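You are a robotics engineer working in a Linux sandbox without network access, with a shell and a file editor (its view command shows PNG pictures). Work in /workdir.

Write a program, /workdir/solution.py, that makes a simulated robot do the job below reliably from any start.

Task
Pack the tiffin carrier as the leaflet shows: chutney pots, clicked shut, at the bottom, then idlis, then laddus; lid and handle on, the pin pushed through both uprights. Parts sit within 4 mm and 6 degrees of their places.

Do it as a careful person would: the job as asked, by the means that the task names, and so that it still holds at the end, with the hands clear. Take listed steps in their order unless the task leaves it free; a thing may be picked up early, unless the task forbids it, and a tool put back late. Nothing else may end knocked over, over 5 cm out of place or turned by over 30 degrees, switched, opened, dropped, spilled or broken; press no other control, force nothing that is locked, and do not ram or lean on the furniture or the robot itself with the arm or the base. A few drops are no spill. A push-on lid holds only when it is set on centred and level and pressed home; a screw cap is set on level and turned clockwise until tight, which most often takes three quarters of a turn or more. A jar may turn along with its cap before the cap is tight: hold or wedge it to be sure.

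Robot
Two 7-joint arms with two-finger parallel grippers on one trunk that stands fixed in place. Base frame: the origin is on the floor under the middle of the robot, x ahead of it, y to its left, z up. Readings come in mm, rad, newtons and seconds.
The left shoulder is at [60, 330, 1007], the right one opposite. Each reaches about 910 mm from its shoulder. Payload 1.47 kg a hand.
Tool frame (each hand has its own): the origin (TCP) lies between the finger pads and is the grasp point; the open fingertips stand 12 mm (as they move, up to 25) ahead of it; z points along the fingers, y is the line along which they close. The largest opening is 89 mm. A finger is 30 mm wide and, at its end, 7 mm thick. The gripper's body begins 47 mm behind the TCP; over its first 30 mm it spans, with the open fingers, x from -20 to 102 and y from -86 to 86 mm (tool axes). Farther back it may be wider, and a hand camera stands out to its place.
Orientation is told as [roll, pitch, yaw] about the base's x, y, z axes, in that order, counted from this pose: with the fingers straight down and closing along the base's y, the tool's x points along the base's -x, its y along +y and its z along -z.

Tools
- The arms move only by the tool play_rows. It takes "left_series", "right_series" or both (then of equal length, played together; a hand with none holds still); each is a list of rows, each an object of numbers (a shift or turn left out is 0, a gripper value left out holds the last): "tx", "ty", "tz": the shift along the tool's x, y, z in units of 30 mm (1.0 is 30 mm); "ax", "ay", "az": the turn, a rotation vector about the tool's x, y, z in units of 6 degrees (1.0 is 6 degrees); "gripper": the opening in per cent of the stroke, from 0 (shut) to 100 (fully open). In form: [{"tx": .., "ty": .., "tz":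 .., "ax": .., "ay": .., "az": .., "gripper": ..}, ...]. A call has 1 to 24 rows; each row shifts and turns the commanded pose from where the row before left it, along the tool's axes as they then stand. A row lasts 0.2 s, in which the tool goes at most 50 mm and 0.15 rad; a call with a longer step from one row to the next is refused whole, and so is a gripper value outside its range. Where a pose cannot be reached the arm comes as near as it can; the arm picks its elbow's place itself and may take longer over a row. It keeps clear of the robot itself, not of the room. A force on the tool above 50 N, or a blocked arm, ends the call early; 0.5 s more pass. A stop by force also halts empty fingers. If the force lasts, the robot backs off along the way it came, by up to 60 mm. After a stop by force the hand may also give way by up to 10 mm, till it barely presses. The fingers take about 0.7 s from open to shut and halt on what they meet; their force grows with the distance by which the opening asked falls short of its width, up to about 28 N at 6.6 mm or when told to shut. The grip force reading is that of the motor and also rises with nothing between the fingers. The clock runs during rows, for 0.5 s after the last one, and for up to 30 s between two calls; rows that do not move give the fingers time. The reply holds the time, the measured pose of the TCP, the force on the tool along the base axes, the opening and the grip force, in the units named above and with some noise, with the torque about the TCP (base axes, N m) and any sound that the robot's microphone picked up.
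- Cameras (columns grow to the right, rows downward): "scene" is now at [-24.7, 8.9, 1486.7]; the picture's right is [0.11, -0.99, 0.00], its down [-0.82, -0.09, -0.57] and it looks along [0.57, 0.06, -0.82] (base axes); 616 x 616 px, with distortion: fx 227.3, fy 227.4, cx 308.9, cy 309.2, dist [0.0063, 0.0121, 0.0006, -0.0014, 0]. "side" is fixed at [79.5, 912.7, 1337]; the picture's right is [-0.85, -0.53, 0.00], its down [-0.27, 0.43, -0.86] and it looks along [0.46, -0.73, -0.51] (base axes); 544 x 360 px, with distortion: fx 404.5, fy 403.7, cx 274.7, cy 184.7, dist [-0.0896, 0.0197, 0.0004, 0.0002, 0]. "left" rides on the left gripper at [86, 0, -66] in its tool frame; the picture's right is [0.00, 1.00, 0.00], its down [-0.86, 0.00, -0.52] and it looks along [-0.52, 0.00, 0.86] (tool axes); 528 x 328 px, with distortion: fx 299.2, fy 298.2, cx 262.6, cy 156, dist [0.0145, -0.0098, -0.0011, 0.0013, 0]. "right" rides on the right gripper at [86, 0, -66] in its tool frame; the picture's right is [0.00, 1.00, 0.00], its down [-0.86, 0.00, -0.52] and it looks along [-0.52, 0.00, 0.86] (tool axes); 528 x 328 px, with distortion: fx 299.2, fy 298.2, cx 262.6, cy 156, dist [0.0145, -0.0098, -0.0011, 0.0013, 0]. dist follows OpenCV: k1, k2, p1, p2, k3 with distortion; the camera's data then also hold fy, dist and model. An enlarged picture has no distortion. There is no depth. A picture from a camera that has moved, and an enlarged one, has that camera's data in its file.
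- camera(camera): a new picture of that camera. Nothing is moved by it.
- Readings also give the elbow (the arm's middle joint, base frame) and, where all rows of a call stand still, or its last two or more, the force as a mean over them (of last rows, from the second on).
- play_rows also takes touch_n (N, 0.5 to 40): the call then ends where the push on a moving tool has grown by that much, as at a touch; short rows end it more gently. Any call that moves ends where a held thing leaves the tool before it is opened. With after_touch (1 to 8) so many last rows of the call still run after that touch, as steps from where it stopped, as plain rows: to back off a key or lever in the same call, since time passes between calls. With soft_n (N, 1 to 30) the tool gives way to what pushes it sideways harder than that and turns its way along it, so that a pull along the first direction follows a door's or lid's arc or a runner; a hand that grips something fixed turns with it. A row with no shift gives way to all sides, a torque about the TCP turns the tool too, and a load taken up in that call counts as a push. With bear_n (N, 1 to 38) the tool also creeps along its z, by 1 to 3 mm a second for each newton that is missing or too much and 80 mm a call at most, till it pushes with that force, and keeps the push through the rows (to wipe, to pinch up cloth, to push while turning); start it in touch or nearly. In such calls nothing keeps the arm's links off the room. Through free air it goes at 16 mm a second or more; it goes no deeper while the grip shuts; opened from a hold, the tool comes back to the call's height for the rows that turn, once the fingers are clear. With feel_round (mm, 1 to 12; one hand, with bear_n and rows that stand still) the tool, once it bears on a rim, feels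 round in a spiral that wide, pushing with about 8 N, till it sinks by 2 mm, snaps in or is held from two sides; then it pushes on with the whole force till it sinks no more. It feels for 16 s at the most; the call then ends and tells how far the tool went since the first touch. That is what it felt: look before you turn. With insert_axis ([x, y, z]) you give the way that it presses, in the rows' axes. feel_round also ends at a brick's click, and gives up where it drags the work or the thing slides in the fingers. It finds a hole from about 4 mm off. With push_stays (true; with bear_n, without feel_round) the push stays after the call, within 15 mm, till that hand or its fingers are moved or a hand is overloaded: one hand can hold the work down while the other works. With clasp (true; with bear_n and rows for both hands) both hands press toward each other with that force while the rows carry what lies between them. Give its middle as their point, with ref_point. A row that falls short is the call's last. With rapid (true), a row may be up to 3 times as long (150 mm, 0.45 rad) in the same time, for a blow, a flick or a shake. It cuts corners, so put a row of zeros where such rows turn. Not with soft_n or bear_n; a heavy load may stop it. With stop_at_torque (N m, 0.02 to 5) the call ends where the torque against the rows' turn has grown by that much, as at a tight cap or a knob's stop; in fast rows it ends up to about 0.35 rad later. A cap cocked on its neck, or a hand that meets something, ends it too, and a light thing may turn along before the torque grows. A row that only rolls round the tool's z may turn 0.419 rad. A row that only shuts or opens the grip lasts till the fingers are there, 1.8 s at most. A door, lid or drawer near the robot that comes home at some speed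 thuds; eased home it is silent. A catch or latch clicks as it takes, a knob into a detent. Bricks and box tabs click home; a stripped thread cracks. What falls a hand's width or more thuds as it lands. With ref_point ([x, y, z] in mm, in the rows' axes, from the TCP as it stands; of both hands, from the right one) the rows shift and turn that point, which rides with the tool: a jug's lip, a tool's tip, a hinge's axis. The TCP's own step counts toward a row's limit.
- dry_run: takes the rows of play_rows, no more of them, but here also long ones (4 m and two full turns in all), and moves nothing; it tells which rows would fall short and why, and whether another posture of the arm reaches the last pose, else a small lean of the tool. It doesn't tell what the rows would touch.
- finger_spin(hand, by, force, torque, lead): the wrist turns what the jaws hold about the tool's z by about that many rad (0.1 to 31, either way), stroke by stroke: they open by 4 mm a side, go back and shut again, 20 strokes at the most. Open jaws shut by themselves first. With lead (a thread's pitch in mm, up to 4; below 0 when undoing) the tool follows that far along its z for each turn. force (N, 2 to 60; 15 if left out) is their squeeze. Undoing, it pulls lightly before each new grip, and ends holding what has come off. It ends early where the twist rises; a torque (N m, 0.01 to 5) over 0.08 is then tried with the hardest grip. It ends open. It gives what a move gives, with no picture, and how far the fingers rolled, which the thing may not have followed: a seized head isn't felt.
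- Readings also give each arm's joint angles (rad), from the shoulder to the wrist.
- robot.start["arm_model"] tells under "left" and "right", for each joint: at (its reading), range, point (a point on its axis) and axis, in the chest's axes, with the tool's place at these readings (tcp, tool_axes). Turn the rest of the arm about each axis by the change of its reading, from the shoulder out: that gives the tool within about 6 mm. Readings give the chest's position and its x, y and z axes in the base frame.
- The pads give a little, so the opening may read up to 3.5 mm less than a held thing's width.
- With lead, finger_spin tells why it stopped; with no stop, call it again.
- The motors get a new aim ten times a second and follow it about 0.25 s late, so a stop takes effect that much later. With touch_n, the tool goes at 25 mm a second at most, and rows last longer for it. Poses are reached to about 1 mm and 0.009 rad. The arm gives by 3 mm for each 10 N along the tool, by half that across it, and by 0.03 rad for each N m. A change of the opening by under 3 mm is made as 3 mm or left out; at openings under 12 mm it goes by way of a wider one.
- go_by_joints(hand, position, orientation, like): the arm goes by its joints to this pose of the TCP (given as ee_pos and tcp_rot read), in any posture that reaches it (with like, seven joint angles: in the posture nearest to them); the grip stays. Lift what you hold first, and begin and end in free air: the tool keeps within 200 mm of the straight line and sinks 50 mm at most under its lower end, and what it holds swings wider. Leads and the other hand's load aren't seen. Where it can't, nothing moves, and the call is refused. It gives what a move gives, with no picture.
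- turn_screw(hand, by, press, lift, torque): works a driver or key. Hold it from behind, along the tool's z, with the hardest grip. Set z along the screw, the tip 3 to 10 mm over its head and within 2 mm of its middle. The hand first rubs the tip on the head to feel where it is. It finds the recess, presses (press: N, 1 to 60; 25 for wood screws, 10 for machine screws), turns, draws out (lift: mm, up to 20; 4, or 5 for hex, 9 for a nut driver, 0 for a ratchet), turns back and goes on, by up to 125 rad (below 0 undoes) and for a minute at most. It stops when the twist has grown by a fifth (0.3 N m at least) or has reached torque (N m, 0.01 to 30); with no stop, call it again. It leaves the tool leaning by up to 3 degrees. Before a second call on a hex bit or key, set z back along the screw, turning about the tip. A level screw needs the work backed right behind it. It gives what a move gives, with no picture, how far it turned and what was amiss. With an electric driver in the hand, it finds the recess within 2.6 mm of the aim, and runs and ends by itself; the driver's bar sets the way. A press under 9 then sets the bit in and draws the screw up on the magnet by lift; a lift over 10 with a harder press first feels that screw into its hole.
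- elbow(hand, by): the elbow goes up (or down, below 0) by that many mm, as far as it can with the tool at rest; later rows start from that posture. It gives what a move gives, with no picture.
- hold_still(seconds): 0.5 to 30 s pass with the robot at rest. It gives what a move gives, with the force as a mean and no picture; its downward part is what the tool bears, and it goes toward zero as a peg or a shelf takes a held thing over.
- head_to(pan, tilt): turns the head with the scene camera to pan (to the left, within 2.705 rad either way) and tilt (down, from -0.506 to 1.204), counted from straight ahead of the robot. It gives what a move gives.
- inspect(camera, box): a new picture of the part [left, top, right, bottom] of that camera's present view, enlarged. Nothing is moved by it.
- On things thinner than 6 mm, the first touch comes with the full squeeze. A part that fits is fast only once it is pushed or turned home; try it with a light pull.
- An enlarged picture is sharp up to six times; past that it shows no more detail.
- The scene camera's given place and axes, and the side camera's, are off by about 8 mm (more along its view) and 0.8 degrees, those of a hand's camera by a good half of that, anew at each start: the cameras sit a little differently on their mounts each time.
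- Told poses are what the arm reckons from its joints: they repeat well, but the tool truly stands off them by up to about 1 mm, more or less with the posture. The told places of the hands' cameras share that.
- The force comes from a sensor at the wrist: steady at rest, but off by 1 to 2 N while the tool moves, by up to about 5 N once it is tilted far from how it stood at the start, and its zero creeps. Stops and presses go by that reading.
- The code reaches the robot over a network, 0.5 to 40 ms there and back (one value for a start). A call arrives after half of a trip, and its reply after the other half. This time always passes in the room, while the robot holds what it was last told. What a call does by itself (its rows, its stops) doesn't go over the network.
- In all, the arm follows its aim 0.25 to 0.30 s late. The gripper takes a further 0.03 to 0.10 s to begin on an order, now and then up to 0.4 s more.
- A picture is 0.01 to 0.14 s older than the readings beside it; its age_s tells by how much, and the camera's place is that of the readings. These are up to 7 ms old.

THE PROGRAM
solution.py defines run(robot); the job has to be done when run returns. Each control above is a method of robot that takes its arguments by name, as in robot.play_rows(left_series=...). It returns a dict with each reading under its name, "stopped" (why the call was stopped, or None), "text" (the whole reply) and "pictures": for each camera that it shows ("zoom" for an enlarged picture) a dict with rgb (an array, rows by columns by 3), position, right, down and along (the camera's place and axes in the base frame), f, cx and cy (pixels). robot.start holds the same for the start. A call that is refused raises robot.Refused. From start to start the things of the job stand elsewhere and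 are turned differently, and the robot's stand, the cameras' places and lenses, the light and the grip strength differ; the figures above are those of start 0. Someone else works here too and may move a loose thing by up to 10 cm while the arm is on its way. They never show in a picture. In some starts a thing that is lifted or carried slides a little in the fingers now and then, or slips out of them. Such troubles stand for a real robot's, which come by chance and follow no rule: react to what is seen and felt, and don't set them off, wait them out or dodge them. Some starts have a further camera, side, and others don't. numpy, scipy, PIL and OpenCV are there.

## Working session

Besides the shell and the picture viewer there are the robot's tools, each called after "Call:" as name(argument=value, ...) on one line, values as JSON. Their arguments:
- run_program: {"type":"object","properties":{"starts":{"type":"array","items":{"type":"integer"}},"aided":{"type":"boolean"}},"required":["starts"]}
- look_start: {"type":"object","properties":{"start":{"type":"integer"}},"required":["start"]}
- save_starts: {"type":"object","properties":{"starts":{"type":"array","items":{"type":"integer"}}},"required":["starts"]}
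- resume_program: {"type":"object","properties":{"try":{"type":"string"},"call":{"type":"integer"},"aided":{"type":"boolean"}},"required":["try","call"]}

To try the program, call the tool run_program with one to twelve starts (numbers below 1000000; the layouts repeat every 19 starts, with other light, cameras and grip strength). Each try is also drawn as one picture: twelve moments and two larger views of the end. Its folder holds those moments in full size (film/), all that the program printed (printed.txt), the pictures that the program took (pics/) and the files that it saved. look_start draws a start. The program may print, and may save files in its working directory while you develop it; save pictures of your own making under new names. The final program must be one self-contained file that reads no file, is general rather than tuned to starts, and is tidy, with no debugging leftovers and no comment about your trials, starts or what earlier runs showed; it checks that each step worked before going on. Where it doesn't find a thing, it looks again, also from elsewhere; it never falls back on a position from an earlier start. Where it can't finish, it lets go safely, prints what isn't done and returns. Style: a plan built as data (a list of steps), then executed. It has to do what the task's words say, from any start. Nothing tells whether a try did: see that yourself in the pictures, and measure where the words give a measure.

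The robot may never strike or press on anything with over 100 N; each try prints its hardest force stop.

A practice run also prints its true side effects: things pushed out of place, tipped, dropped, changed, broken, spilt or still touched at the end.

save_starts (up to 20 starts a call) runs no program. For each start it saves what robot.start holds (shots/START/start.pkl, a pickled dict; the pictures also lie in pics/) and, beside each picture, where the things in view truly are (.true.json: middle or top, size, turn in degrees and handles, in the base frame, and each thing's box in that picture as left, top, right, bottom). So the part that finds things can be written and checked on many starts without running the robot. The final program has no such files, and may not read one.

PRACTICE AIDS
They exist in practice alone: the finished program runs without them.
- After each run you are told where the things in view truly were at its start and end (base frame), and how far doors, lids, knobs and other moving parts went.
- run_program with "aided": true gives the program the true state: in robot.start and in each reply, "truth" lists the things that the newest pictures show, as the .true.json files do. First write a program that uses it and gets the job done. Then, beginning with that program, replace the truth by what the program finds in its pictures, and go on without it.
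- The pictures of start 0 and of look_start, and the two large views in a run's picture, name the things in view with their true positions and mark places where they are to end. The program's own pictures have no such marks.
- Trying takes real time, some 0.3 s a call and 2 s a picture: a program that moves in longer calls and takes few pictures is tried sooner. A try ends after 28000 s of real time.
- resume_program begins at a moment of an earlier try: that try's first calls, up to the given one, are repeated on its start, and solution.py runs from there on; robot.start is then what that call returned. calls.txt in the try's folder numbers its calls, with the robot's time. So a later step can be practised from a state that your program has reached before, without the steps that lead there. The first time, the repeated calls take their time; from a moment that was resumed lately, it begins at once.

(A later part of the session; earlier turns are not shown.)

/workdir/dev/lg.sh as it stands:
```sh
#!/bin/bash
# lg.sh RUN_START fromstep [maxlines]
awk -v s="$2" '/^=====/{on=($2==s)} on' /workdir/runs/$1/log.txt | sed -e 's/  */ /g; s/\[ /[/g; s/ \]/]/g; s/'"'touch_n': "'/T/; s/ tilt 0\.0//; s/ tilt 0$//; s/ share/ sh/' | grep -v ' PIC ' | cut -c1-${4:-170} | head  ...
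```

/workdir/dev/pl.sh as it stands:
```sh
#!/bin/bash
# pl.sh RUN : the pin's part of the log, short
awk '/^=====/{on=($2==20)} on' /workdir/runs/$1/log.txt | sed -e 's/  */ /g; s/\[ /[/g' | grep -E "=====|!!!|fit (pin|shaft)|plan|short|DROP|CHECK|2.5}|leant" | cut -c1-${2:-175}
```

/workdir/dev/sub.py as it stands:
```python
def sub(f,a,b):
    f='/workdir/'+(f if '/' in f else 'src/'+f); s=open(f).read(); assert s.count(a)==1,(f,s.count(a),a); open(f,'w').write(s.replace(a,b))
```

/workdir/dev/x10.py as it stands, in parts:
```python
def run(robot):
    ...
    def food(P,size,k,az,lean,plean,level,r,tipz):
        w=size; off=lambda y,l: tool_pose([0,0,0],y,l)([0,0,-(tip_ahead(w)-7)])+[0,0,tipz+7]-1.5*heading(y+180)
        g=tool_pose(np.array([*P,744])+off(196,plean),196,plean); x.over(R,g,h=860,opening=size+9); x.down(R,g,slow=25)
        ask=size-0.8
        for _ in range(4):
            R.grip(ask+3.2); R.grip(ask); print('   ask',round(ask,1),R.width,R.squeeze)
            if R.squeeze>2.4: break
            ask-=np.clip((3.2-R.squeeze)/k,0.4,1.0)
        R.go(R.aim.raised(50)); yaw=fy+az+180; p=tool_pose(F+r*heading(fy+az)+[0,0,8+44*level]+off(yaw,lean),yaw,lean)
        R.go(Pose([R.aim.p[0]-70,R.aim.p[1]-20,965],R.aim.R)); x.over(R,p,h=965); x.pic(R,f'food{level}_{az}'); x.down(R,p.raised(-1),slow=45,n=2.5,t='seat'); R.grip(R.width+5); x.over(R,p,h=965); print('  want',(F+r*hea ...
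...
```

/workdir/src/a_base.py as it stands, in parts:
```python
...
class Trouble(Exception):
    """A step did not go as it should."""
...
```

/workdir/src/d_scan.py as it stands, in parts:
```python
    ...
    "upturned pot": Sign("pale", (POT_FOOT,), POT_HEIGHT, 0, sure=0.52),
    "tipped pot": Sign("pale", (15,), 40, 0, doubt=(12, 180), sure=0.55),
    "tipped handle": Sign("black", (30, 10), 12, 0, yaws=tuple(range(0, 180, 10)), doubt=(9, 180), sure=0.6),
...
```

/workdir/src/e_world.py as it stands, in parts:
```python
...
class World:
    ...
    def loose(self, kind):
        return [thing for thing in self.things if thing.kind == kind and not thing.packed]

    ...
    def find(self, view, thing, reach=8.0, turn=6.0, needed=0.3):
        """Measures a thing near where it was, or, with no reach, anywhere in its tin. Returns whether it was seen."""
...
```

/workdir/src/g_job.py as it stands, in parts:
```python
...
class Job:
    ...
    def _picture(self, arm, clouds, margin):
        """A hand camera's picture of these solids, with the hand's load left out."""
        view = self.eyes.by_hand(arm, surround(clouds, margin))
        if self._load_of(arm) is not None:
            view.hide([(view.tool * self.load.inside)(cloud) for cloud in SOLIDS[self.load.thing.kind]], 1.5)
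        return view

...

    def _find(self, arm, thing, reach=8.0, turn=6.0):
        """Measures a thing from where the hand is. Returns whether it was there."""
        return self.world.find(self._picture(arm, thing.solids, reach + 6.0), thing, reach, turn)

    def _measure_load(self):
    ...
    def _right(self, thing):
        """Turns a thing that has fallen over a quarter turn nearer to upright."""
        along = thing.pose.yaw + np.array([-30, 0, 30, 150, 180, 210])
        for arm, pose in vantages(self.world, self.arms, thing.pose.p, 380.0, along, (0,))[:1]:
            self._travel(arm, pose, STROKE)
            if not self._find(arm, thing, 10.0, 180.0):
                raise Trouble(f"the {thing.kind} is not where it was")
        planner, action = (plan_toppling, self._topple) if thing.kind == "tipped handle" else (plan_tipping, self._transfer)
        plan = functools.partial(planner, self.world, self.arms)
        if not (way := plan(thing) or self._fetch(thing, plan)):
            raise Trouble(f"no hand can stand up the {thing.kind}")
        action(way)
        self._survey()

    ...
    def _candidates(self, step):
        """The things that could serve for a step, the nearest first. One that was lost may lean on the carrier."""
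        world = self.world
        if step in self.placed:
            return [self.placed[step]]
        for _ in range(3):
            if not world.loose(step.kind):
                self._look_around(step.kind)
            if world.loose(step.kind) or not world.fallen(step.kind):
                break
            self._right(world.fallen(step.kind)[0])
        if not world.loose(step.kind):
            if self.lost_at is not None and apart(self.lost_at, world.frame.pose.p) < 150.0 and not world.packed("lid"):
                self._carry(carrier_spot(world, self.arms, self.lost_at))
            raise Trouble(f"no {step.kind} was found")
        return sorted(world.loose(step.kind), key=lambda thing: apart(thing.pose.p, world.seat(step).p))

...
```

```bash
cd /workdir; cat > /tmp/e1.py <<'E'
exec(open('/workdir/dev/sub.py').read())
sub('d_scan.py','doubt=(12, 180), sure=0.55),','doubt=(12, 180), sure=0.48),')
sub('g_job.py','''    def _find(self, arm, thing, reach=8.0, turn=6.0):
        """Measures a thing from where the hand is. Returns whether it was there."""
        return self.world.find(self._picture(arm, thing.solids, reach + 6.0), thing, reach, turn)
''','''    def _find(self, arm, thing, reach=8.0, turn=6.0, needed=0.3):
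        """Measures a thing from where the hand is. Returns whether it was there."""
        return self.world.find(self._picture(arm, thing.solids, reach + 6.0), thing, reach, turn, needed)
''')
sub('g_job.py','''        """Turns a thing that has fallen over a quarter turn nearer to upright."""
''','''        """Turns a thing that has fallen over a quarter turn nearer to upright, if a closer look bears it out."""
''')
sub('g_job.py','''            if not self._find(arm, thing, 10.0, 180.0):
                raise Trouble(f"the {thing.kind} is not where it was")
''','''            if not self._find(arm, thing, 10.0, 180.0, needed=0.5):
                return self.world.things.remove(thing)
''')
sub('g_job.py','''        for _ in range(3):
            if not world.loose(step.kind):''','''        for _ in range(4):
            if not world.loose(step.kind):''')
E
python3 /tmp/e1.py; grep -h "fit" runs/056*/log.txt runs/057*/log.txt runs/059*/log.txt runs/060*/log.txt | grep -v "rim\|upright\|cap " | head -30 | cut -c1-160
```

```text
    fit lid [505.    9.8 740.1] yaw 0.0 tilt 0.0 d [1.  0.8 0. ] sup 0.85 share 0.33 ERR lid [-0.   0.8  0.1] -84 tilt 0
    fit lid [505.    9.8 740.1] yaw 0.0 tilt 0.0 d [ 0.2 -0.   0. ] sup 0.85 share 0.33 ERR lid [-0.   0.8  0.1] -84 tilt 0
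    fit lid [782.2 -82.3 740.1] yaw 0.0 tilt 0.0 d [-0.8 -1.3  0. ] sup 0.18 share 0.33 
    fit lid [789.2 -82.  740.1] yaw 0.0 tilt 0.0 d [ 1.4 -0.2  0. ] sup 0.23 share 0.33 
    fit lid [ 795.6 -155.1  740.1] yaw 0.0 tilt 0.0 d [0.6 0.9 0. ] sup 0.17 share 0.51 
    fit lid [ 801.7 -158.6  740.1] yaw 0.0 tilt 0.0 d [ 1.9 -0.2  0. ] sup 0.24 share 0.52 
    fit lid [ 581.  -293.3  740.1] yaw 0.0 tilt 0.0 d [-1.   0.7  0. ] sup 0.18 share 0.38 ERR handle [ 13.  -11.3   0.1] 74 tilt 0
    fit lid [ 569.6 -300.   740.1] yaw 0.0 tilt 0.0 d [0.4 0.4 0. ] sup 0.27 share 0.36 ERR handle [  1.6 -18.    0.1] 74 tilt 0
    fit <lambda> [ 708.1 -126.8  744.1] yaw 0.0 tilt 0.0 d [ 0.1 -0.8  0. ] sup 1.00 share 0.33 ERR laddu [-0.9  1.2  0.1] 82 tilt 0
    fit <lambda> [ 708.1 -126.8  744.1] yaw 0.0 tilt 0.0 d [-0.5  0.2  0. ] sup 1.00 share 0.33 ERR laddu [-0.9  1.2  0.1] 82 tilt 0
    fit <lambda> [698.2 -55.6 744.1] yaw 0.0 tilt 0.0 d [-0.8 -1.6  0. ] sup 1.00 share 0.33 ERR laddu [-0.8  0.4  0.1] 82 tilt 0
    fit <lambda> [698.2 -55.6 744.1] yaw 0.0 tilt 0.0 d [-0.3  0.   0. ] sup 1.00 share 0.33 ERR laddu [-0.8  0.4  0.1] 82 tilt 0
    fit <lambda> [ 717.8 -198.1  744.1] yaw 0.0 tilt 0.0 d [ 0.8 -0.1  0. ] sup 1.00 share 0.67 ERR laddu [-1.2  0.9  0.1] 82 tilt 0
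    fit <lambda> [ 717.8 -198.1  744.1] yaw 0.0 tilt 0.0 d [-0.2 -0.1  0. ] sup 1.00 share 0.67 ERR laddu [-1.2  0.9  0.1] 82 tilt 0
    fit <lambda> [ 740.4 -204.9  744.1] yaw 0.0 tilt 0.0 d [-0.6 -3.9  0. ] sup 0.32 share 0.67 ERR laddu [21.4 -5.9  0.1] 82 tilt 0
    fit <lambda> [ 731.3 -198.8  744.1] yaw 0.0 tilt 0.0 d [-0.1  0.   0. ] sup 0.41 share 0.67 ERR laddu [12.3  0.2  0.1] 82 tilt 0
    fit <lambda> [ 780.5 -116.9  744.1] yaw 0.0 tilt 0.0 d [0.5 0.1 0. ] sup 1.00 share 0.33 ERR idli [-0.5  1.1  0.1] 82 tilt 0
    fit <lambda> [ 780.5 -116.9  744.1] yaw 0.0 tilt 0.0 d [-0.   0.1  0. ] sup 1.00 share 0.33 ERR idli [-0.5  1.1  0.1] 82 tilt 0
    fit <lambda> [ 791.  -193.2  744.1] yaw 0.0 tilt 0.0 d [ 2.  -1.2  0. ] sup 1.00 share 0.67 ERR idli [-1.   0.8  0.1] 82 tilt 0
    fit <lambda> [ 791.  -193.2  744.1] yaw 0.0 tilt 0.0 d [ 0.4 -0.7  0. ] sup 1.00 share 0.67 ERR idli [-1.   0.8  0.1] 82 tilt 0
    fit <lambda> [770.  -40.7 744.1] yaw 0.0 tilt 0.0 d [2.  1.3 0. ] sup 1.00 share 0.33 ERR idli [-1.   0.3  0.1] 82 tilt 0
    fit <lambda> [770.  -40.7 744.1] yaw 0.0 tilt 0.0 d [0.4 0.2 0. ] sup 1.00 share 0.33 ERR idli [-1.   0.3  0.1] 82 tilt 0
    fit <lambda> [620.7 370.1 744.1] yaw 0.0 tilt 0.0 d [-0.3 -1.9  0. ] sup 0.20 share 0.67 ERR pot [11.7 10.1 10.1] 17 tilt 90
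    fit <lambda> [616.  365.6 744.1] yaw 0.0 tilt 0.0 d [-0.2  0.6  0. ] sup 0.30 share 0.67 ERR pot [ 7.   5.6 10.1] 17 tilt 90
    fit <lambda> [ 569.1 -319.8  744.1] yaw 0.0 tilt 0.0 d [-0.9  1.2  0. ] sup 0.27 share 0.33 
    fit <lambda> [ 570.3 -313.2  744.1] yaw 0.0 tilt 0.0 d [-0.3 -0.2  0. ] sup 0.39 share 0.33 
    fit <lambda> [ 546.  -234.3  744.1] yaw 0.0 tilt 0.0 d [-0.  -0.3  0. ] sup 0.26 share 0.52 
    fit <lambda> [ 552.3 -232.   744.1] yaw 0.0 tilt 0.0 d [0.4 0.4 0. ] sup 0.39 share 0.54 
    fit <lambda> [538.8 552.2 744.1] yaw 0.0 tilt 0.0 d [1.8 0.2 0. ] sup 0.14 share 0.33 
    fit <lambda> [529.5 543.4 744.1] yaw 0.0 tilt 0.0 d [-1.1 -1.7  0. ] sup 0.24 share 0.33 
```

```bash
cd /workdir; dev/pl.sh 054_start116 | cut -c1-190 | head -120
```

```text
===== 20 push the pin through try 0 call 642 t 1011.6 cpu 80
 plan pin [503.1 -326.5 755.4] ('right', array([-91.1, 0. , 0. ]), array([-86.4, 0. , 0. ]), np.float64(3.0)) 0.1 s
 fit pin [502.5 -326.4 755.4] yaw 88.7 tilt 0.0 d [-0.6 0.1 0. ] sup 0.78 share 0.60 ERR pin [0.2 0.1 7.4] -88 tilt 90
 short 0.0
 fit shaft [476.8 -20.4 900.4] yaw 93.1 tilt 0.1 d [0. -0. -1.1] sup 0.80 share 0.74 ERR pin [-0.2 -0. 6.3] 75 tilt 90
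 fit shaft [476.8 -20.1 899.8] yaw 93.1 tilt 0.3 d [-0. -0. 1.1] sup 0.79 share 0.74 ERR pin [-0.3 0.3 6.1] 75 tilt 90
 fit pin [475.1 -20.5 901.5] yaw 92.6 tilt 0.2 d [-0.2 -0. -0. ] sup 0.88 share 0.37 ERR pin [-1.3 -0.1 7.3] 74 tilt 90
 fit shaft [466.6 -20.1 901.9] yaw 90.2 tilt 0.7 d [-0. 0. 0.2] sup 0.77 share 0.75 ERR pin [-0.7 0.4 7. ] 71 tilt 90
 fit shaft [466.6 -20.1 901.9] yaw 90.2 tilt 0.7 d [-0. 0. 0.2] sup 0.77 share 0.75 ERR pin [-0.7 0.4 7. ] 71 tilt 90
 fit pin [465.6 -20.1 901.7] yaw 89.9 tilt 0.1 d [-1. -0. -0.] sup 0.80 share 0.37 ERR pin [-2.2 -0.6 7.5] 72 tilt 90
668 play r 24 {'touch_n': 2.5} t 1053.3 [467.8 56.6 913.5] [-89. -0.2 0. ] F [0.1 -0.3 0. ] w 15.6 27.9 E209,-265,1256 
669 play r 23 {'touch_n': 2.5} t 1057.2 [467.9 110.2 913.9] [-89. -0.1 0. ] F [0.3 -0.4 0.1] w 15.6 28.1 E229,-235,1232 ['stopped in row 17 ']
672 play r 9 {'touch_n': 2.5} t 1060.0 [468.1 110.3 914.4] [-89. -0.2 0. ] F [0. -0.6 -0.2] w 15.6 28.2 E229,-235,1232 ['stopped in row 2 ']
675 play r 9 {'touch_n': 2.5} t 1062.8 [468. 110.5 913.9] [-89.5 0.4 0. ] F [0.1 -0.2 0.2] w 15.6 28.3 E229,-236,1233 ['stopped in row 3 ']
677 play r 24 {'touch_n': 2.5} t 1069.2 [469.5 2.7 913.4] [-89.3 0.3 0. ] F [-0.3 -0.1 -0.3] w 15.6 28.3 E181,-286,1274 
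678 play r 7 {'touch_n': 2.5} t 1071.1 [469.3 -24.4 912.8] [-89.5 0.3 0. ] F [0.2 0.3 -0.1] w 15.6 27.9 E166,-294,1283 
 fit shaft [466.6 -19.3 902.4] yaw 89.9 tilt 0.5 d [0. -0. 1.6] sup 0.80 share 0.77 ERR pin [-2.2 0.2 7.7] -68 tilt 90
 fit shaft [466.6 -19.5 902.7] yaw 89.9 tilt 0.7 d [0. 0. 0.4] sup 0.80 share 0.76 ERR pin [-2.2 0. 7.8] -68 tilt 90
 fit pin [466.7 -19.3 900.8] yaw 89.7 tilt 0.3 d [-0.7 0. 0. ] sup 0.76 share 0.37 ERR pin [-1.9 0.2 7.3] -67 tilt 90
686 play r 24 {'touch_n': 2.5} t 1080.7 [470.2 -13.2 913.1] [-88.7 0.8 -0.1] F [0.4 -0.3 -0.2] w 15.6 27.5 E172,-291,1279 ['stopped in row 8 ']
689 play r 24 {'touch_n': 2.5} t 1086.7 [470.4 46.9 914.5] [-88.6 0.5 0. ] F [0. 0.4 -2.1] w 15.6 28.1 E202,-269,1260 ['stopped in row 19 ']
692 play r 24 {'touch_n': 2.5} t 1090.1 [469.8 61. 912.2] [-88.6 0.5 -0.1] F [0. -0.1 -0.4] w 15.6 28.4 E210,-263,1255 ['stopped in row 6 ']
695 play r 23 {'touch_n': 2.5} t 1095.2 [469.1 107.4 913.2] [-89. 0. 0.3] F [-0.4 -0.1 -0.2] w 15.6 28.2 E227,-236,1233 ['stopped in row 14 ']
698 play r 12 {'touch_n': 2.5} t 1098.4 [469.6 111. 912.7] [-88.4 0. -0.2] F [0.4 -0.8 -0.1] w 15.6 28.2 E231,-233,1230 ['stopped in row 5 ']
701 play r 9 {'touch_n': 2.5} t 1101.2 [469.4 111.3 913.1] [-88.6 -0.1 -0.1] F [0.1 -0.5 -0.4] w 15.6 27.9 E229,-233,1231 ['stopped in row 3 ']
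704 play r 9 {'touch_n': 2.5} t 1104.1 [469.1 111.7 912.9] [-89.1 -0.1 0.5] F [0.2 -0.7 -0.1] w 15.6 27.7 E229,-233,1232 ['stopped in row 3 ']
706 play r 24 {'touch_n': 2.5} t 1110.5 [471.1 3.7 913.1] [-89. 0.1 0.4] F [-0.2 0.1 0.4] w 15.6 27.9 E181,-283,1274 
707 play r 7 {'touch_n': 2.5} t 1112.4 [471. -23.7 912.5] [-89.1 -0.1 0.4] F [0.4 -0.2 -0.5] w 15.6 28.0 E166,-291,1281 
 fit shaft [468.4 -18.7 901.5] yaw 90.1 tilt 1.5 d [-0. 0. 1.] sup 0.79 share 0.75 ERR pin [-1.7 -0.3 7.7] 37 tilt 89
 fit shaft [468.5 -19.1 902.2] yaw 90.1 tilt 1.8 d [0. -0. -1.2] sup 0.80 share 0.75 ERR pin [-1.7 -0.6 7.9] 37 tilt 89
 fit pin [469.3 -18.7 900.5] yaw 90.8 tilt 0.4 d [0.1 0. 0. ] sup 0.78 share 0.36 ERR pin [-1.7 -0.2 8.3] 39 tilt 89
715 play r 24 {'touch_n': 2.5} t 1122.2 [470.4 -9.4 914.3] [-89. -0.5 0. ] F [0.1 -0.1 0.1] w 15.6 28.5 E175,-287,1278 ['stopped in row 9 ']
718 play r 24 {'touch_n': 2.5} t 1129.3 [468.5 89.9 912.5] [-89.6 -0.2 -0.1] F [0.2 -0.5 -0.4] w 15.6 27.6 E221,-245,1241 
719 play r 16 {'touch_n': 2.5} t 1131.5 [468.7 111.9 913.3] [-89.5 -0.3 -0.1] F [-0.4 -0.8 0. ] w 15.6 28.0 E229,-232,1230 ['stopped in row 8 ']
722 play r 9 {'touch_n': 2.5} t 1134.3 [468.8 111.8 914.3] [-89.4 -0.3 -0.2] F [0. -0.2 -1.2] w 15.6 27.8 E228,-231,1231 ['stopped in row 3 ']
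725 play r 10 {'touch_n': 2.5} t 1137.3 [468.1 111.6 914. ] [-89.6 0.1 0.3] F [0.4 -0.3 -0.9] w 15.6 28.0 E227,-233,1233 ['stopped in row 3 ']
727 play r 24 {'touch_n': 2.5} t 1140.3 [467.6 87.5 913.9] [-89.6 0.1 0.3] F [0. 0. -1.] w 15.6 27.7 E218,-247,1245 ['stopped in row 7 ']
730 play r 24 {'touch_n': 2.5} t 1147.5 [469.9 -19.6 913.4] [-89.5 0.1 0.3] F [0. -0.2 0.1] w 15.6 28.0 E167,-290,1282 
731 play r 1 {'touch_n': 2.5} t 1148.2 [470. -22.7 913.1] [-89.5 0.2 0.2] F [0.1 -0.1 -0.2] w 15.6 27.5 E166,-291,1283 
!!! TROUBLE the pin does not go through the uprights
===== 20 push the pin through try 1 call 731 t 1148.2 cpu 83
 short -0.6
 fit pin [504.4 -325.6 755.9] yaw 89.2 tilt 0.2 d [0.3 1.3 0.5] sup 0.65 share 1.00 ERR pin [-0.5 0.9 7.7] -87 tilt 90
 plan pin [504.4 -325.6 755.9] ('right', array([-90.8, -0.2, -10. ]), array([-86.5, 0. , -10. ]), np.float64(4.3)) 0.1 s
 fit pin [504. -326.4 755.9] yaw 88.6 tilt 0.2 d [-0.4 0.8 -0. ] sup 0.83 share 0.60 ERR pin [-0.2 0. 7.7] -87 tilt 90
 short 0.1
 fit shaft [478.6 -17.4 899.8] yaw 93.2 tilt 0.3 d [0. -0. -1.6] sup 0.83 share 0.74 ERR pin [0.5 -0. 5.4] 84 tilt 90
 fit shaft [478.6 -17.4 899.8] yaw 93.2 tilt 0.3 d [0. -0. -1.6] sup 0.83 share 0.74 ERR pin [0.5 -0. 5.4] 84 tilt 90
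 fit pin [477.2 -17.5 901.4] yaw 93.0 tilt 0.2 d [0.8 0. 0. ] sup 0.64 share 0.39 ERR pin [-0.8 -0.1 7.1] 87 tilt 90
 fit shaft [467.9 -17.5 901. ] yaw 90.5 tilt 0.6 d [0. -0. -0.6] sup 0.75 share 0.76 ERR pin [-0.7 0. 6.2] -76 tilt 90
 fit shaft [467.9 -17.5 901. ] yaw 90.5 tilt 0.6 d [0. -0. -0.6] sup 0.75 share 0.76 ERR pin [-0.7 0. 6.2] -76 tilt 90
 fit pin [467.6 -17.5 901.6] yaw 90.5 tilt 0.2 d [1.3 -0. 0. ] sup 0.92 share 0.39 ERR pin [-1.1 0. 7.3] -87 tilt 90
775 play r 24 {'touch_n': 2.5} t 1224.0 [470.9 58.3 914.6] [-89.2 0.3 -10.1] F [1.1 -0.1 0.2] w 15.6 27.7 E234,-254,1236 
776 play r 23 {'touch_n': 2.5} t 1227.6 [470.4 111.7 915.3] [-89.2 0.3 -10.1] F [1.1 -0.5 0. ] w 15.6 28.1 E249,-221,1209 ['stopped in row 15 ']
779 play r 10 {'touch_n': 2.5} t 1230.3 [470.6 111.8 915.2] [-89.2 0.1 -10. ] F [1.1 -0.9 0.1] w 15.6 28.7 E249,-221,1208 ['stopped in row 2 ']
782 play r 10 {'touch_n': 2.5} t 1233.1 [470.9 111.7 914.1] [-89.2 0.1 -10. ] F [1.1 -0.6 0.1] w 15.6 28.7 E250,-221,1208 ['stopped in row 3 ']
784 play r 24 {'touch_n': 2.5} t 1239.5 [471.2 3.6 914.4] [-89.3 0.1 -10.1] F [1.2 -0.3 0.4] w 15.6 28.1 E211,-278,1257 
785 play r 6 {'touch_n': 2.5} t 1241.2 [471.7 -23. 914.9] [-89.2 0.1 -10.1] F [1.1 0. 0. ] w 15.6 27.7 E199,-288,1266 
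 fit shaft [467.8 -17.9 901.7] yaw 90.5 tilt 0.4 d [0. 0. -0.3] sup 0.79 share 0.76 ERR pin [-0.9 -0.4 7.2] 89 tilt 90
 fit shaft [467.8 -18.3 902.4] yaw 90.5 tilt 0.7 d [0. -0.1 -2.5] sup 0.79 share 0.76 ERR pin [-0.9 -0.8 7.4] 89 tilt 90
 fit pin [468.4 -17.9 902. ] yaw 90.7 tilt 0.1 d [0.6 0. 0. ] sup 0.66 share 0.39 ERR pin [-0.5 -0.4 8.1] 90 tilt 90
793 play r 24 {'touch_n': 2.5} t 1254.2 [470.7 58.4 914.9] [-89.2 0.2 -10.1] F [1.5 -0.4 -0.1] w 15.6 28.3 E233,-253,1237 
794 play r 23 {'touch_n': 2.5} t 1257.9 [469.8 111.4 914.9] [-89.3 0.2 -10.1] F [1.4 -0.8 0.1] w 15.2 27.5 E249,-221,1209 ['stopped in row 16 ']
797 play r 10 {'touch_n': 2.5} t 1260.6 [470.2 111.6 915. ] [-89.7 -0.3 -10. ] F [1.2 -1.2 0.3] w 15.2 28.1 E250,-219,1207 ['stopped in row 2 ']
800 play r 10 {'touch_n': 2.5} t 1263.6 [470.2 111.8 914.8] [-89.7 0. -10.1] F [1.1 -0.4 0.1] w 15.2 27.8 E250,-219,1208 ['stopped in row 3 ']
802 play r 24 {'touch_n': 2.5} t 1270.0 [471.1 3.5 914.4] [-89.3 0.4 -10.2] F [1.2 -0.2 0.2] w 15.2 27.8 E209,-277,1259 
803 play r 6 {'touch_n': 2.5} t 1271.7 [471.1 -22.5 914.4] [-89.3 0.4 -10.2] F [0.9 0.1 -0.2] w 15.2 28.2 E198,-286,1266 
 fit shaft [467.8 -17.3 900.5] yaw 90.7 tilt 0.2 d [-0. 0. -1.] sup 0.76 share 0.76 ERR pin [-1.1 0.2 6.3] 89 tilt 90
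 fit shaft [467.8 -17.5 901.1] yaw 90.7 tilt 0.5 d [-0. -0. -1.9] sup 0.76 share 0.76 ERR pin [-1.1 -0. 6.5] 89 tilt 90
 fit pin [466.6 -17.4 901.5] yaw 90.2 tilt 0.4 d [1.1 0. -0. ] sup 0.79 share 0.38 ERR pin [-1.7 0.1 8. ] 88 tilt 90
811 play r 24 {'touch_n': 2.5} t 1284.5 [470.7 59.6 914.7] [-88.8 -0.4 -10.1] F [1.4 -0.7 0.4] w 15.2 28.3 E233,-250,1235 
812 play r 23 {'touch_n': 2.5} t 1288.1 [470.7 112.2 914.6] [-88.9 0. -10.2] F [1.3 -0.5 0.1] w 15.2 27.5 E249,-219,1207 ['stopped in row 16 ']
815 play r 10 {'touch_n': 2.5} t 1291.0 [470.7 112.4 914.7] [-89.4 -0.1 -10.2] F [0.6 -0.9 0.1] w 15.2 28.3 E250,-218,1206 ['stopped in row 3 ']
818 play r 10 {'touch_n': 2.5} t 1293.8 [471.3 112.4 914.5] [-88.8 0. -10.2] F [0.8 -0.9 0.1] w 15.2 27.9 E250,-218,1206 ['stopped in row 3 ']
820 play r 24 {'touch_n': 2.5} t 1299.3 [471.2 32.4 914.8] [-88.9 -0.1 -10.2] F [1.9 -0.4 0.2] w 15.2 28.4 E223,-264,1247 ['stopped in row 20 ']
823 play r 13 {'touch_n': 2.5} t 1304.2 [472.4 -21.1 914.6] [-88.9 -0.1 -10.2] F [1.1 -0.3 -0.1] w 15.2 28.0 E200,-285,1265 
!!! TROUBLE the pin does not go through the uprights
===== 20 push the pin through try 2 call 823 t 1304.2 cpu 88
 short 5.7
 fit pin [505. -323.4 757.3] yaw 89.0 tilt 0.5 d [0.2 0.4 0.6] sup 0.62 share 1.00 ERR pin [0.3 1.1 8.7] -88 tilt 90
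 plan pin [505. -323.4 757.3] ('right', array([-91. , -10.5, -0. ]), array([-86.7, -10. , 0. ]), np.float64(4.4)) 0.1 s
 fit pin [505.1 -323.1 757.3] yaw 88.7 tilt 0.5 d [0. 0.3 -0. ] sup 0.83 share 0.56 ERR pin [0.7 1.4 8.7] -88 tilt 90
 short 0.9
 fit shaft [478.8 -16.3 902.1] yaw 93.5 tilt 0.3 d [-0. 0. -0.6] sup 0.25 share 0.73 ERR pin [0.3 2. 9.5] 89 tilt 90
 fit shaft [478.8 -16.3 900. ] yaw 93.5 tilt 0.3 d [0. -0. 0.3] sup 0.85 share 0.74 ERR pin [0.3 2. 6.5] 89 tilt 90
 fit pin [477.9 -16.4 902.7] yaw 93.1 tilt 0.1 d [1.3 0.1 0. ] sup 0.51 share 0.26 ERR pin [-0.1 2. 10.8] 88 tilt 90
862 play r 24 {'touch_n': 2.5} t 1372.9 [473.1 61.5 915. ] [-86.2 -10.2 0.1] F [0.7 0.3 0.3] w 15.6 27.7 E232,-241,1232 
863 play r 23 {'touch_n': 2.5} t 1378.1 [468.5 133.9 915. ] [-86.1 -10.1 0.1] F [0.3 0.1 0.4] w 15.6 27.5 E247,-188,1189 
 fit pin [468.3 137.4 901.9] yaw 91.8 tilt 0.0 d [1.4 -0.3 0. ] sup 0.62 share 0.69 ERR handle [2. -7.1 7.9] -1 tilt 0
 CHECK push the pin through seen [-0.4 -1.3 0. ] TRUE [83.1 -1.1 -8.5] yaw -1.0 tilt 0 
```

```bash
cd /workdir; dev/lg.sh 054_start116 20 400 200 | grep -v "play\|PIC aim\|hold" | cut -c1-150 | head -70; grep -n "PIN_TIP\|UPRIGHT =\|UPRIGHT,\|HOLE" src/b_shapes.py | head
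```

```text
===== 20 push the pin through try 0 call 642 t 1011.6 cpu 80
 plan pin [503.1 -326.5 755.4] ('right', array([-91.1, 0. , 0.]), array([-86.4, 0. , 0.]), np.float64(3.0)) 0.1 s
 fit pin [502.5 -326.4 755.4] yaw 88.7 d [-0.6 0.1 0.] sup 0.78 sh 0.60 ERR pin [0.2 0.1 7.4] -88 tilt 90
 short 0.0
 fit lid [462.3 218. 874.4] yaw -116.6 d [-0.2 1.5 0.] sup 0.75 sh 0.53 ERR lid [0.3 1. -0.6] -86
 fit lid [462.4 218. 874.4] yaw -116.6 d [0.4 -0. 0.] sup 0.71 sh 0.53 ERR lid [0.4 1. -0.6] -86
 fit plate [463.4 215.9 893.4] yaw 93.3 d [-0.1 0.1 0.] sup 0.55 sh 0.93 ERR handle [0.4 -0.1 -0.6] 0
 fit lid [462.3 218.1 874.4] yaw -116.8 d [-0.9 1.1 0.] sup 0.71 sh 0.54 ERR lid [0.3 1.1 -0.6] -86
 fit lid [461.6 217.4 874.4] yaw -116.8 d [0. -0.2 0.] sup 0.69 sh 0.54 ERR lid [-0.4 0.4 -0.6] -86
 fit plate [463.4 216. 893.4] yaw 93.2 d [-0.2 0. 0.] sup 0.55 sh 0.93 ERR handle [0.4 -0. -0.6] 0
 fit shaft [476.8 -20.4 900.4] yaw 93.1 tilt 0.1 d [0. -0. -1.1] sup 0.80 sh 0.74 ERR pin [-0.2 -0. 6.3] 75 tilt 90
 fit shaft [476.8 -20.1 899.8] yaw 93.1 tilt 0.3 d [-0. -0. 1.1] sup 0.79 sh 0.74 ERR pin [-0.3 0.3 6.1] 75 tilt 90
 fit lid [462.7 217.1 874.4] yaw -116.9 d [-0.5 -0. 0.] sup 0.64 sh 0.68 ERR lid [0.7 0.1 -0.6] -86
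 fit lid [462.5 217.1 874.4] yaw -116.9 d [0.4 -0.6 0.] sup 0.66 sh 0.68 ERR lid [0.5 0.1 -0.6] -86
 fit plate [465. 216.7 893.4] yaw 90.4 d [1.1 0.8 0.] sup 0.44 sh 0.78 ERR handle [2. 0.7 -0.6] -3
 fit pin [475.1 -20.5 901.5] yaw 92.6 tilt 0.2 d [-0.2 -0. -0.] sup 0.88 sh 0.37 ERR pin [-1.3 -0.1 7.3] 74 tilt 90
 fit lid [462.4 218.1 874.4] yaw -119.7 d [-2.5 0.2 0.] sup 0.61 sh 0.54 ERR lid [0.4 1.1 -0.6] -89
 fit lid [462.3 218.1 874.4] yaw -119.7 d [0.7 0.2 0.] sup 0.71 sh 0.53 ERR lid [0.3 1.1 -0.6] -89
 fit plate [463.4 215.9 893.4] yaw 93.3 d [-0.1 0. 0.] sup 0.55 sh 0.91 ERR handle [0.4 -0.1 -0.6] 0
 fit shaft [466.6 -20.1 901.9] yaw 90.2 tilt 0.7 d [-0. 0. 0.2] sup 0.77 sh 0.75 ERR pin [-0.7 0.4 7.] 71 tilt 90
 fit shaft [466.6 -20.1 901.9] yaw 90.2 tilt 0.7 d [-0. 0. 0.2] sup 0.77 sh 0.75 ERR pin [-0.7 0.4 7.] 71 tilt 90
 fit lid [462.7 216.9 874.4] yaw -116.8 d [-0.4 -0.2 0.] sup 0.65 sh 0.69 ERR lid [0.7 -0.1 -0.6] -86
 fit lid [462.4 216.7 874.4] yaw -116.8 d [0.3 -0.9 0.] sup 0.65 sh 0.68 ERR lid [0.4 -0.3 -0.6] -86
 fit plate [465. 216.5 893.4] yaw 90.3 d [1. -1.2 0.] sup 0.44 sh 0.79 ERR handle [2. 0.5 -0.6] -3
 fit pin [465.6 -20.1 901.7] yaw 89.9 tilt 0.1 d [-1. -0. -0.] sup 0.80 sh 0.37 ERR pin [-2.2 -0.6 7.5] 72 tilt 90
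 fit lid [464.2 217. 874.4] yaw -119.8 d [-0.5 -0.7 0.] sup 0.25 sh 0.55 ERR lid [1.2 -1. -0.6] -89
 fit lid [461.8 218.1 874.4] yaw -119.8 d [0.2 0.4 0.] sup 0.68 sh 0.53 ERR lid [-1.2 0.1 -0.6] -89
 fit plate [463.7 216.7 893.4] yaw 93.3 d [0.7 -0.3 0.] sup 0.57 sh 0.91 ERR handle [0.7 0.7 -0.6] 0
 fit shaft [466.6 -19.3 902.4] yaw 89.9 tilt 0.5 d [0. -0. 1.6] sup 0.80 sh 0.77 ERR pin [-2.2 0.2 7.7] -68 tilt 90
 fit shaft [466.6 -19.5 902.7] yaw 89.9 tilt 0.7 d [0. 0. 0.4] sup 0.80 sh 0.76 ERR pin [-2.2 0. 7.8] -68 tilt 90
 fit lid [463.2 217.7 874.4] yaw -116.8 d [-0.2 -0.1 0.] sup 0.65 sh 0.68 ERR lid [0.2 -0.3 -0.6] -86
 fit lid [463. 217.7 874.4] yaw -116.8 d [0.6 -0.7 0.] sup 0.65 sh 0.68 ERR lid [-0. -0.3 -0.6] -86
 fit plate [465.6 217.4 893.4] yaw 90.5 d [1.1 -0.2 0.] sup 0.44 sh 0.78 ERR handle [2.6 1.4 -0.6] -3
 fit pin [466.7 -19.3 900.8] yaw 89.7 tilt 0.3 d [-0.7 0. 0.] sup 0.76 sh 0.37 ERR pin [-1.9 0.2 7.3] -67 tilt 90
 fit lid [464.5 217.7 874.4] yaw -119.6 d [-0.9 -0.9 0.] sup 0.27 sh 0.55 ERR lid [1.5 -1.3 -0.6] -89
 fit lid [462.2 218.5 874.4] yaw -119.6 d [0. -0. 0.] sup 0.69 sh 0.53 ERR lid [-0.8 -0.5 -0.6] -89
 fit plate [464. 217.1 893.4] yaw 93.4 d [0.6 -0.2 0.] sup 0.55 sh 0.91 ERR handle [1. 0.1 -0.6] 0
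 fit shaft [468.4 -18.7 901.5] yaw 90.1 tilt 1.5 d [-0. 0. 1.] sup 0.79 sh 0.75 ERR pin [-1.7 -0.3 7.7] 37 tilt 89
 fit shaft [468.5 -19.1 902.2] yaw 90.1 tilt 1.8 d [0. -0. -1.2] sup 0.80 sh 0.75 ERR pin [-1.7 -0.6 7.9] 37 tilt 89
 fit lid [463.1 218.5 874.4] yaw -116.7 d [-0.6 0.2 0.] sup 0.65 sh 0.68 ERR lid [0.1 -0.5 -0.6] -86
 fit lid [463. 218.4 874.4] yaw -116.7 d [0.4 -0.4 0.] sup 0.65 sh 0.68 ERR lid [0. -0.6 -0.6] -86
 fit plate [465.8 217.9 893.4] yaw 90.6 d [0.4 0.6 0.] sup 0.44 sh 0.76 ERR handle [2.8 0.9 -0.6] -2
 fit pin [469.3 -18.7 900.5] yaw 90.8 tilt 0.4 d [0.1 0. 0.] sup 0.78 sh 0.36 ERR pin [-1.7 -0.2 8.3] 39 tilt 89
!!! TROUBLE the pin does not go through the uprights
===== 20 push the pin through try 1 call 731 t 1148.2 cpu 83
 short -0.6
 fit lid [463.1 219.6 874.4] yaw -119.5 d [-2.5 0.5 0.] sup 0.71 sh 0.34 ERR lid [0.1 0.6 -0.6] -89
 fit lid [460.9 217.5 874.4] yaw -119.5 d [0.1 -0.4 0.] sup 0.71 sh 0.35 ERR lid [-2.1 -1.5 -0.6] -89
 fit plate [465. 217.9 893.4] yaw 93.5 d [0.7 0.4 0.] sup 0.59 sh 0.61 ERR handle [1. -0.1 -0.6] 0
 fit pin [504.4 -325.6 755.9] yaw 89.2 tilt 0.2 d [0.3 1.3 0.5] sup 0.65 sh 1.00 ERR pin [-0.5 0.9 7.7] -87 tilt 90
 plan pin [504.4 -325.6 755.9] ('right', array([-90.8, -0.2, -10.]), array([-86.5, 0. , -10.]), np.float64(4.3)) 0.1 s
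 fit pin [504. -326.4 755.9] yaw 88.6 tilt 0.2 d [-0.4 0.8 -0.] sup 0.83 sh 0.60 ERR pin [-0.2 0. 7.7] -87 tilt 90
 short 0.1
 fit lid [462.8 219.4 874.4] yaw -116.6 d [-1.9 0.3 0.] sup 0.72 sh 0.54 ERR lid [-0.2 0.4 -0.6] -86
 fit lid [462.8 219.4 874.4] yaw -116.6 d [0.3 0.3 0.] sup 0.72 sh 0.54 ERR lid [-0.2 0.4 -0.6] -86
 fit plate [464.2 218. 893.4] yaw 93.3 d [0.1 -0.1 0.] sup 0.52 sh 0.93 ERR handle [0.2 0. -0.6] 0
 fit lid [462.8 219.4 874.4] yaw -116.8 d [-1.1 0.2 0.] sup 0.69 sh 0.54 ERR lid [-0.2 0.4 -0.6] -86
 fit lid [462.7 219.3 874.4] yaw -116.8 d [0.4 0.6 0.] sup 0.75 sh 0.54 ERR lid [-0.3 0.3 -0.6] -86
 fit plate [464.2 218.1 893.4] yaw 93.3 d [0.2 0. 0.] sup 0.53 sh 0.93 ERR handle [0.2 0.1 -0.6] 0
 fit shaft [478.6 -17.4 899.8] yaw 93.2 tilt 0.3 d [0. -0. -1.6] sup 0.83 sh 0.74 ERR pin [0.5 -0. 5.4] 84 tilt 90
 fit shaft [478.6 -17.4 899.8] yaw 93.2 tilt 0.3 d [0. -0. -1.6] sup 0.83 sh 0.74 ERR pin [0.5 -0. 5.4] 84 tilt 90
 fit lid [463.2 218.8 874.4] yaw -116.8 d [-0.8 -0.5 0.] sup 0.70 sh 0.69 ERR lid [0.2 -0.2 -0.6] -86
 fit lid [462.7 218.5 874.4] yaw -116.8 d [0.4 -0.8 0.] sup 0.66 sh 0.68 ERR lid [-0.3 -0.5 -0.6] -86
 fit plate [465.6 219. 893.4] yaw 90.5 d [1.1 -0.6 0.] sup 0.42 sh 0.78 ERR handle [1.6 1. -0.6] -3
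 fit pin [477.2 -17.5 901.4] yaw 93.0 tilt 0.2 d [0.8 0. 0.] sup 0.64 sh 0.39 ERR pin [-0.8 -0.1 7.1] 87 tilt 90
 fit lid [466. 221. 874.4] yaw -119.6 d [0.6 0.8 0.] sup 0.29 sh 0.54 ERR lid [3. 2. -0.6] -89
 fit lid [462.8 219.4 874.4] yaw -119.6 d [0.1 0.3 0.] sup 0.75 sh 0.53 ERR lid [-0.2 0.4 -0.6] -89
 fit plate [464.2 218.1 893.4] yaw 93.2 d [0.2 -0.1 0.] sup 0.54 sh 0.92 ERR handle [0.2 0.1 -0.6] 0
 fit shaft [467.9 -17.5 901.] yaw 90.5 tilt 0.6 d [0. -0. -0.6] sup 0.75 sh 0.76 ERR pin [-0.7 0. 6.2] -76 tilt 90
 fit shaft [467.9 -17.5 901.] yaw 90.5 tilt 0.6 d [0. -0. -0.6] sup 0.75 sh 0.76 ERR pin [-0.7 0. 6.2] -76 tilt 90
5:UPRIGHT, UPRIGHT_THICKNESS, HOLE_HEIGHT = 62.0, 3.0, 162.5
9:PIN_KNOB, PIN_TIP = 12.0, 162.0                # along the pin from the middle of its knob
144:                         for x in (-UPRIGHT, UPRIGHT)])
238:    + [block([x - 1.5, -8, 0], [x + 1.5, 8, FRAME_HEIGHT]) for x in (-UPRIGHT, UPRIGHT)],
249:            np.vstack([roller(2.3, PIN_KNOB, PIN_TIP - 4), roller(0.6, PIN_TIP - 0.1, PIN_TIP)])],
```

```bash
cd /workdir; awk '/===== 20/{f=1} f' runs/054_start116/log.txt | grep "PIC left\|PIC scene" | head -8; awk '/===== 20/{f=1} f' runs/054_start116/log.txt | grep "PIC left" | tail -3; grep -n "def plate_outline" -A16 src/b_shapes.py; grep -n "def handle_outline" -A16 src/b_shapes.py; cat dev/vw.py
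```

```text
653 PIC scene
655 PIC scene
658 PIC left
661 PIC scene
664 PIC left
679 PIC scene
682 PIC left
708 PIC scene
807 PIC left
858 PIC left
872 PIC left
178:def plate_outline(_eye):
179-    """The top of the handle's plate with its two slots."""
180-    def oblong(x0, x1, y, weight):
181-        return stroke(*[[x, side * y, 3.0] for x, side in ((x0, -1), (x1, -1), (x1, 1), (x0, 1), (x0, -1))], weight=weight)
182-
183-    return np.vstack([oblong(-69, 69, 15, 1.0), oblong(59.4, 64.6, 9, 1.5), oblong(-64.6, -59.4, 9, 1.5)])
184-
185-
186-def handle_outline(eye):
187-    return np.vstack([plate_outline(eye), contour(SOLIDS["handle"][1], eye)])
188-
189-
190-def shaft_outline(eye):
191-    samples = contour(SOLIDS["pin"][1], eye)
192-    return samples[samples[:, 0] > PIN_KNOB + 4]
193-
194-
186:def handle_outline(eye):
187-    return np.vstack([plate_outline(eye), contour(SOLIDS["handle"][1], eye)])
188-
189-
190-def shaft_outline(eye):
191-    samples = contour(SOLIDS["pin"][1], eye)
192-    return samples[samples[:, 0] > PIN_KNOB + 4]
193-
194-
195-def pin_outline(eye):
196-    return np.vstack([contour(SOLIDS["pin"][0], eye, 2.0), shaft_outline(eye)])
197-
198-
199-def tray_outline(_eye):
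200-    corners = rounded_rectangle(*TRAY[:2], 18.0, TRAY[2])
201-    return stroke(*corners, corners[0], spacing=3.0)
202-
exec(open('/workdir/dev/off.py').read())
# vw.py cols scale run:n run:n ...   (n with trailing r = raw)
ims=[]; run=None
for a in sys.argv[3:]:
    if ':' in a: run,a=a.split(':')
    raw=a.endswith('r'); f=f'/workdir/runs/{run}/v/{int(a.rstrip("r")):03d}.pkl'; v=load(f); d=pickle.load(open(f,'rb'))
    g=min(2.5,200/np.percentile(v.rgb,97)); k=float(sys.argv[2])
    im=draw(v,[] if raw else [P[::2] for P in d['fits'].values()],k,g)
    if not raw:
        m=cv2.resize(v.clear,im.shape[1::-1],interpolation=0); im[cv2.morphologyEx(m,cv2.MORPH_GRADIENT,np.ones((2,2)))>0]=(255,0,255)
    ims.append(label(im,run[-2:]+':'+a))
sheet(ims,int(sys.argv[1])); print(ims[0].shape)
```

```bash
cd /workdir; python3 dev/vw.py 2 1.3 054_start116:664 664r 858 661
```

```text
(426, 686, 3)
```

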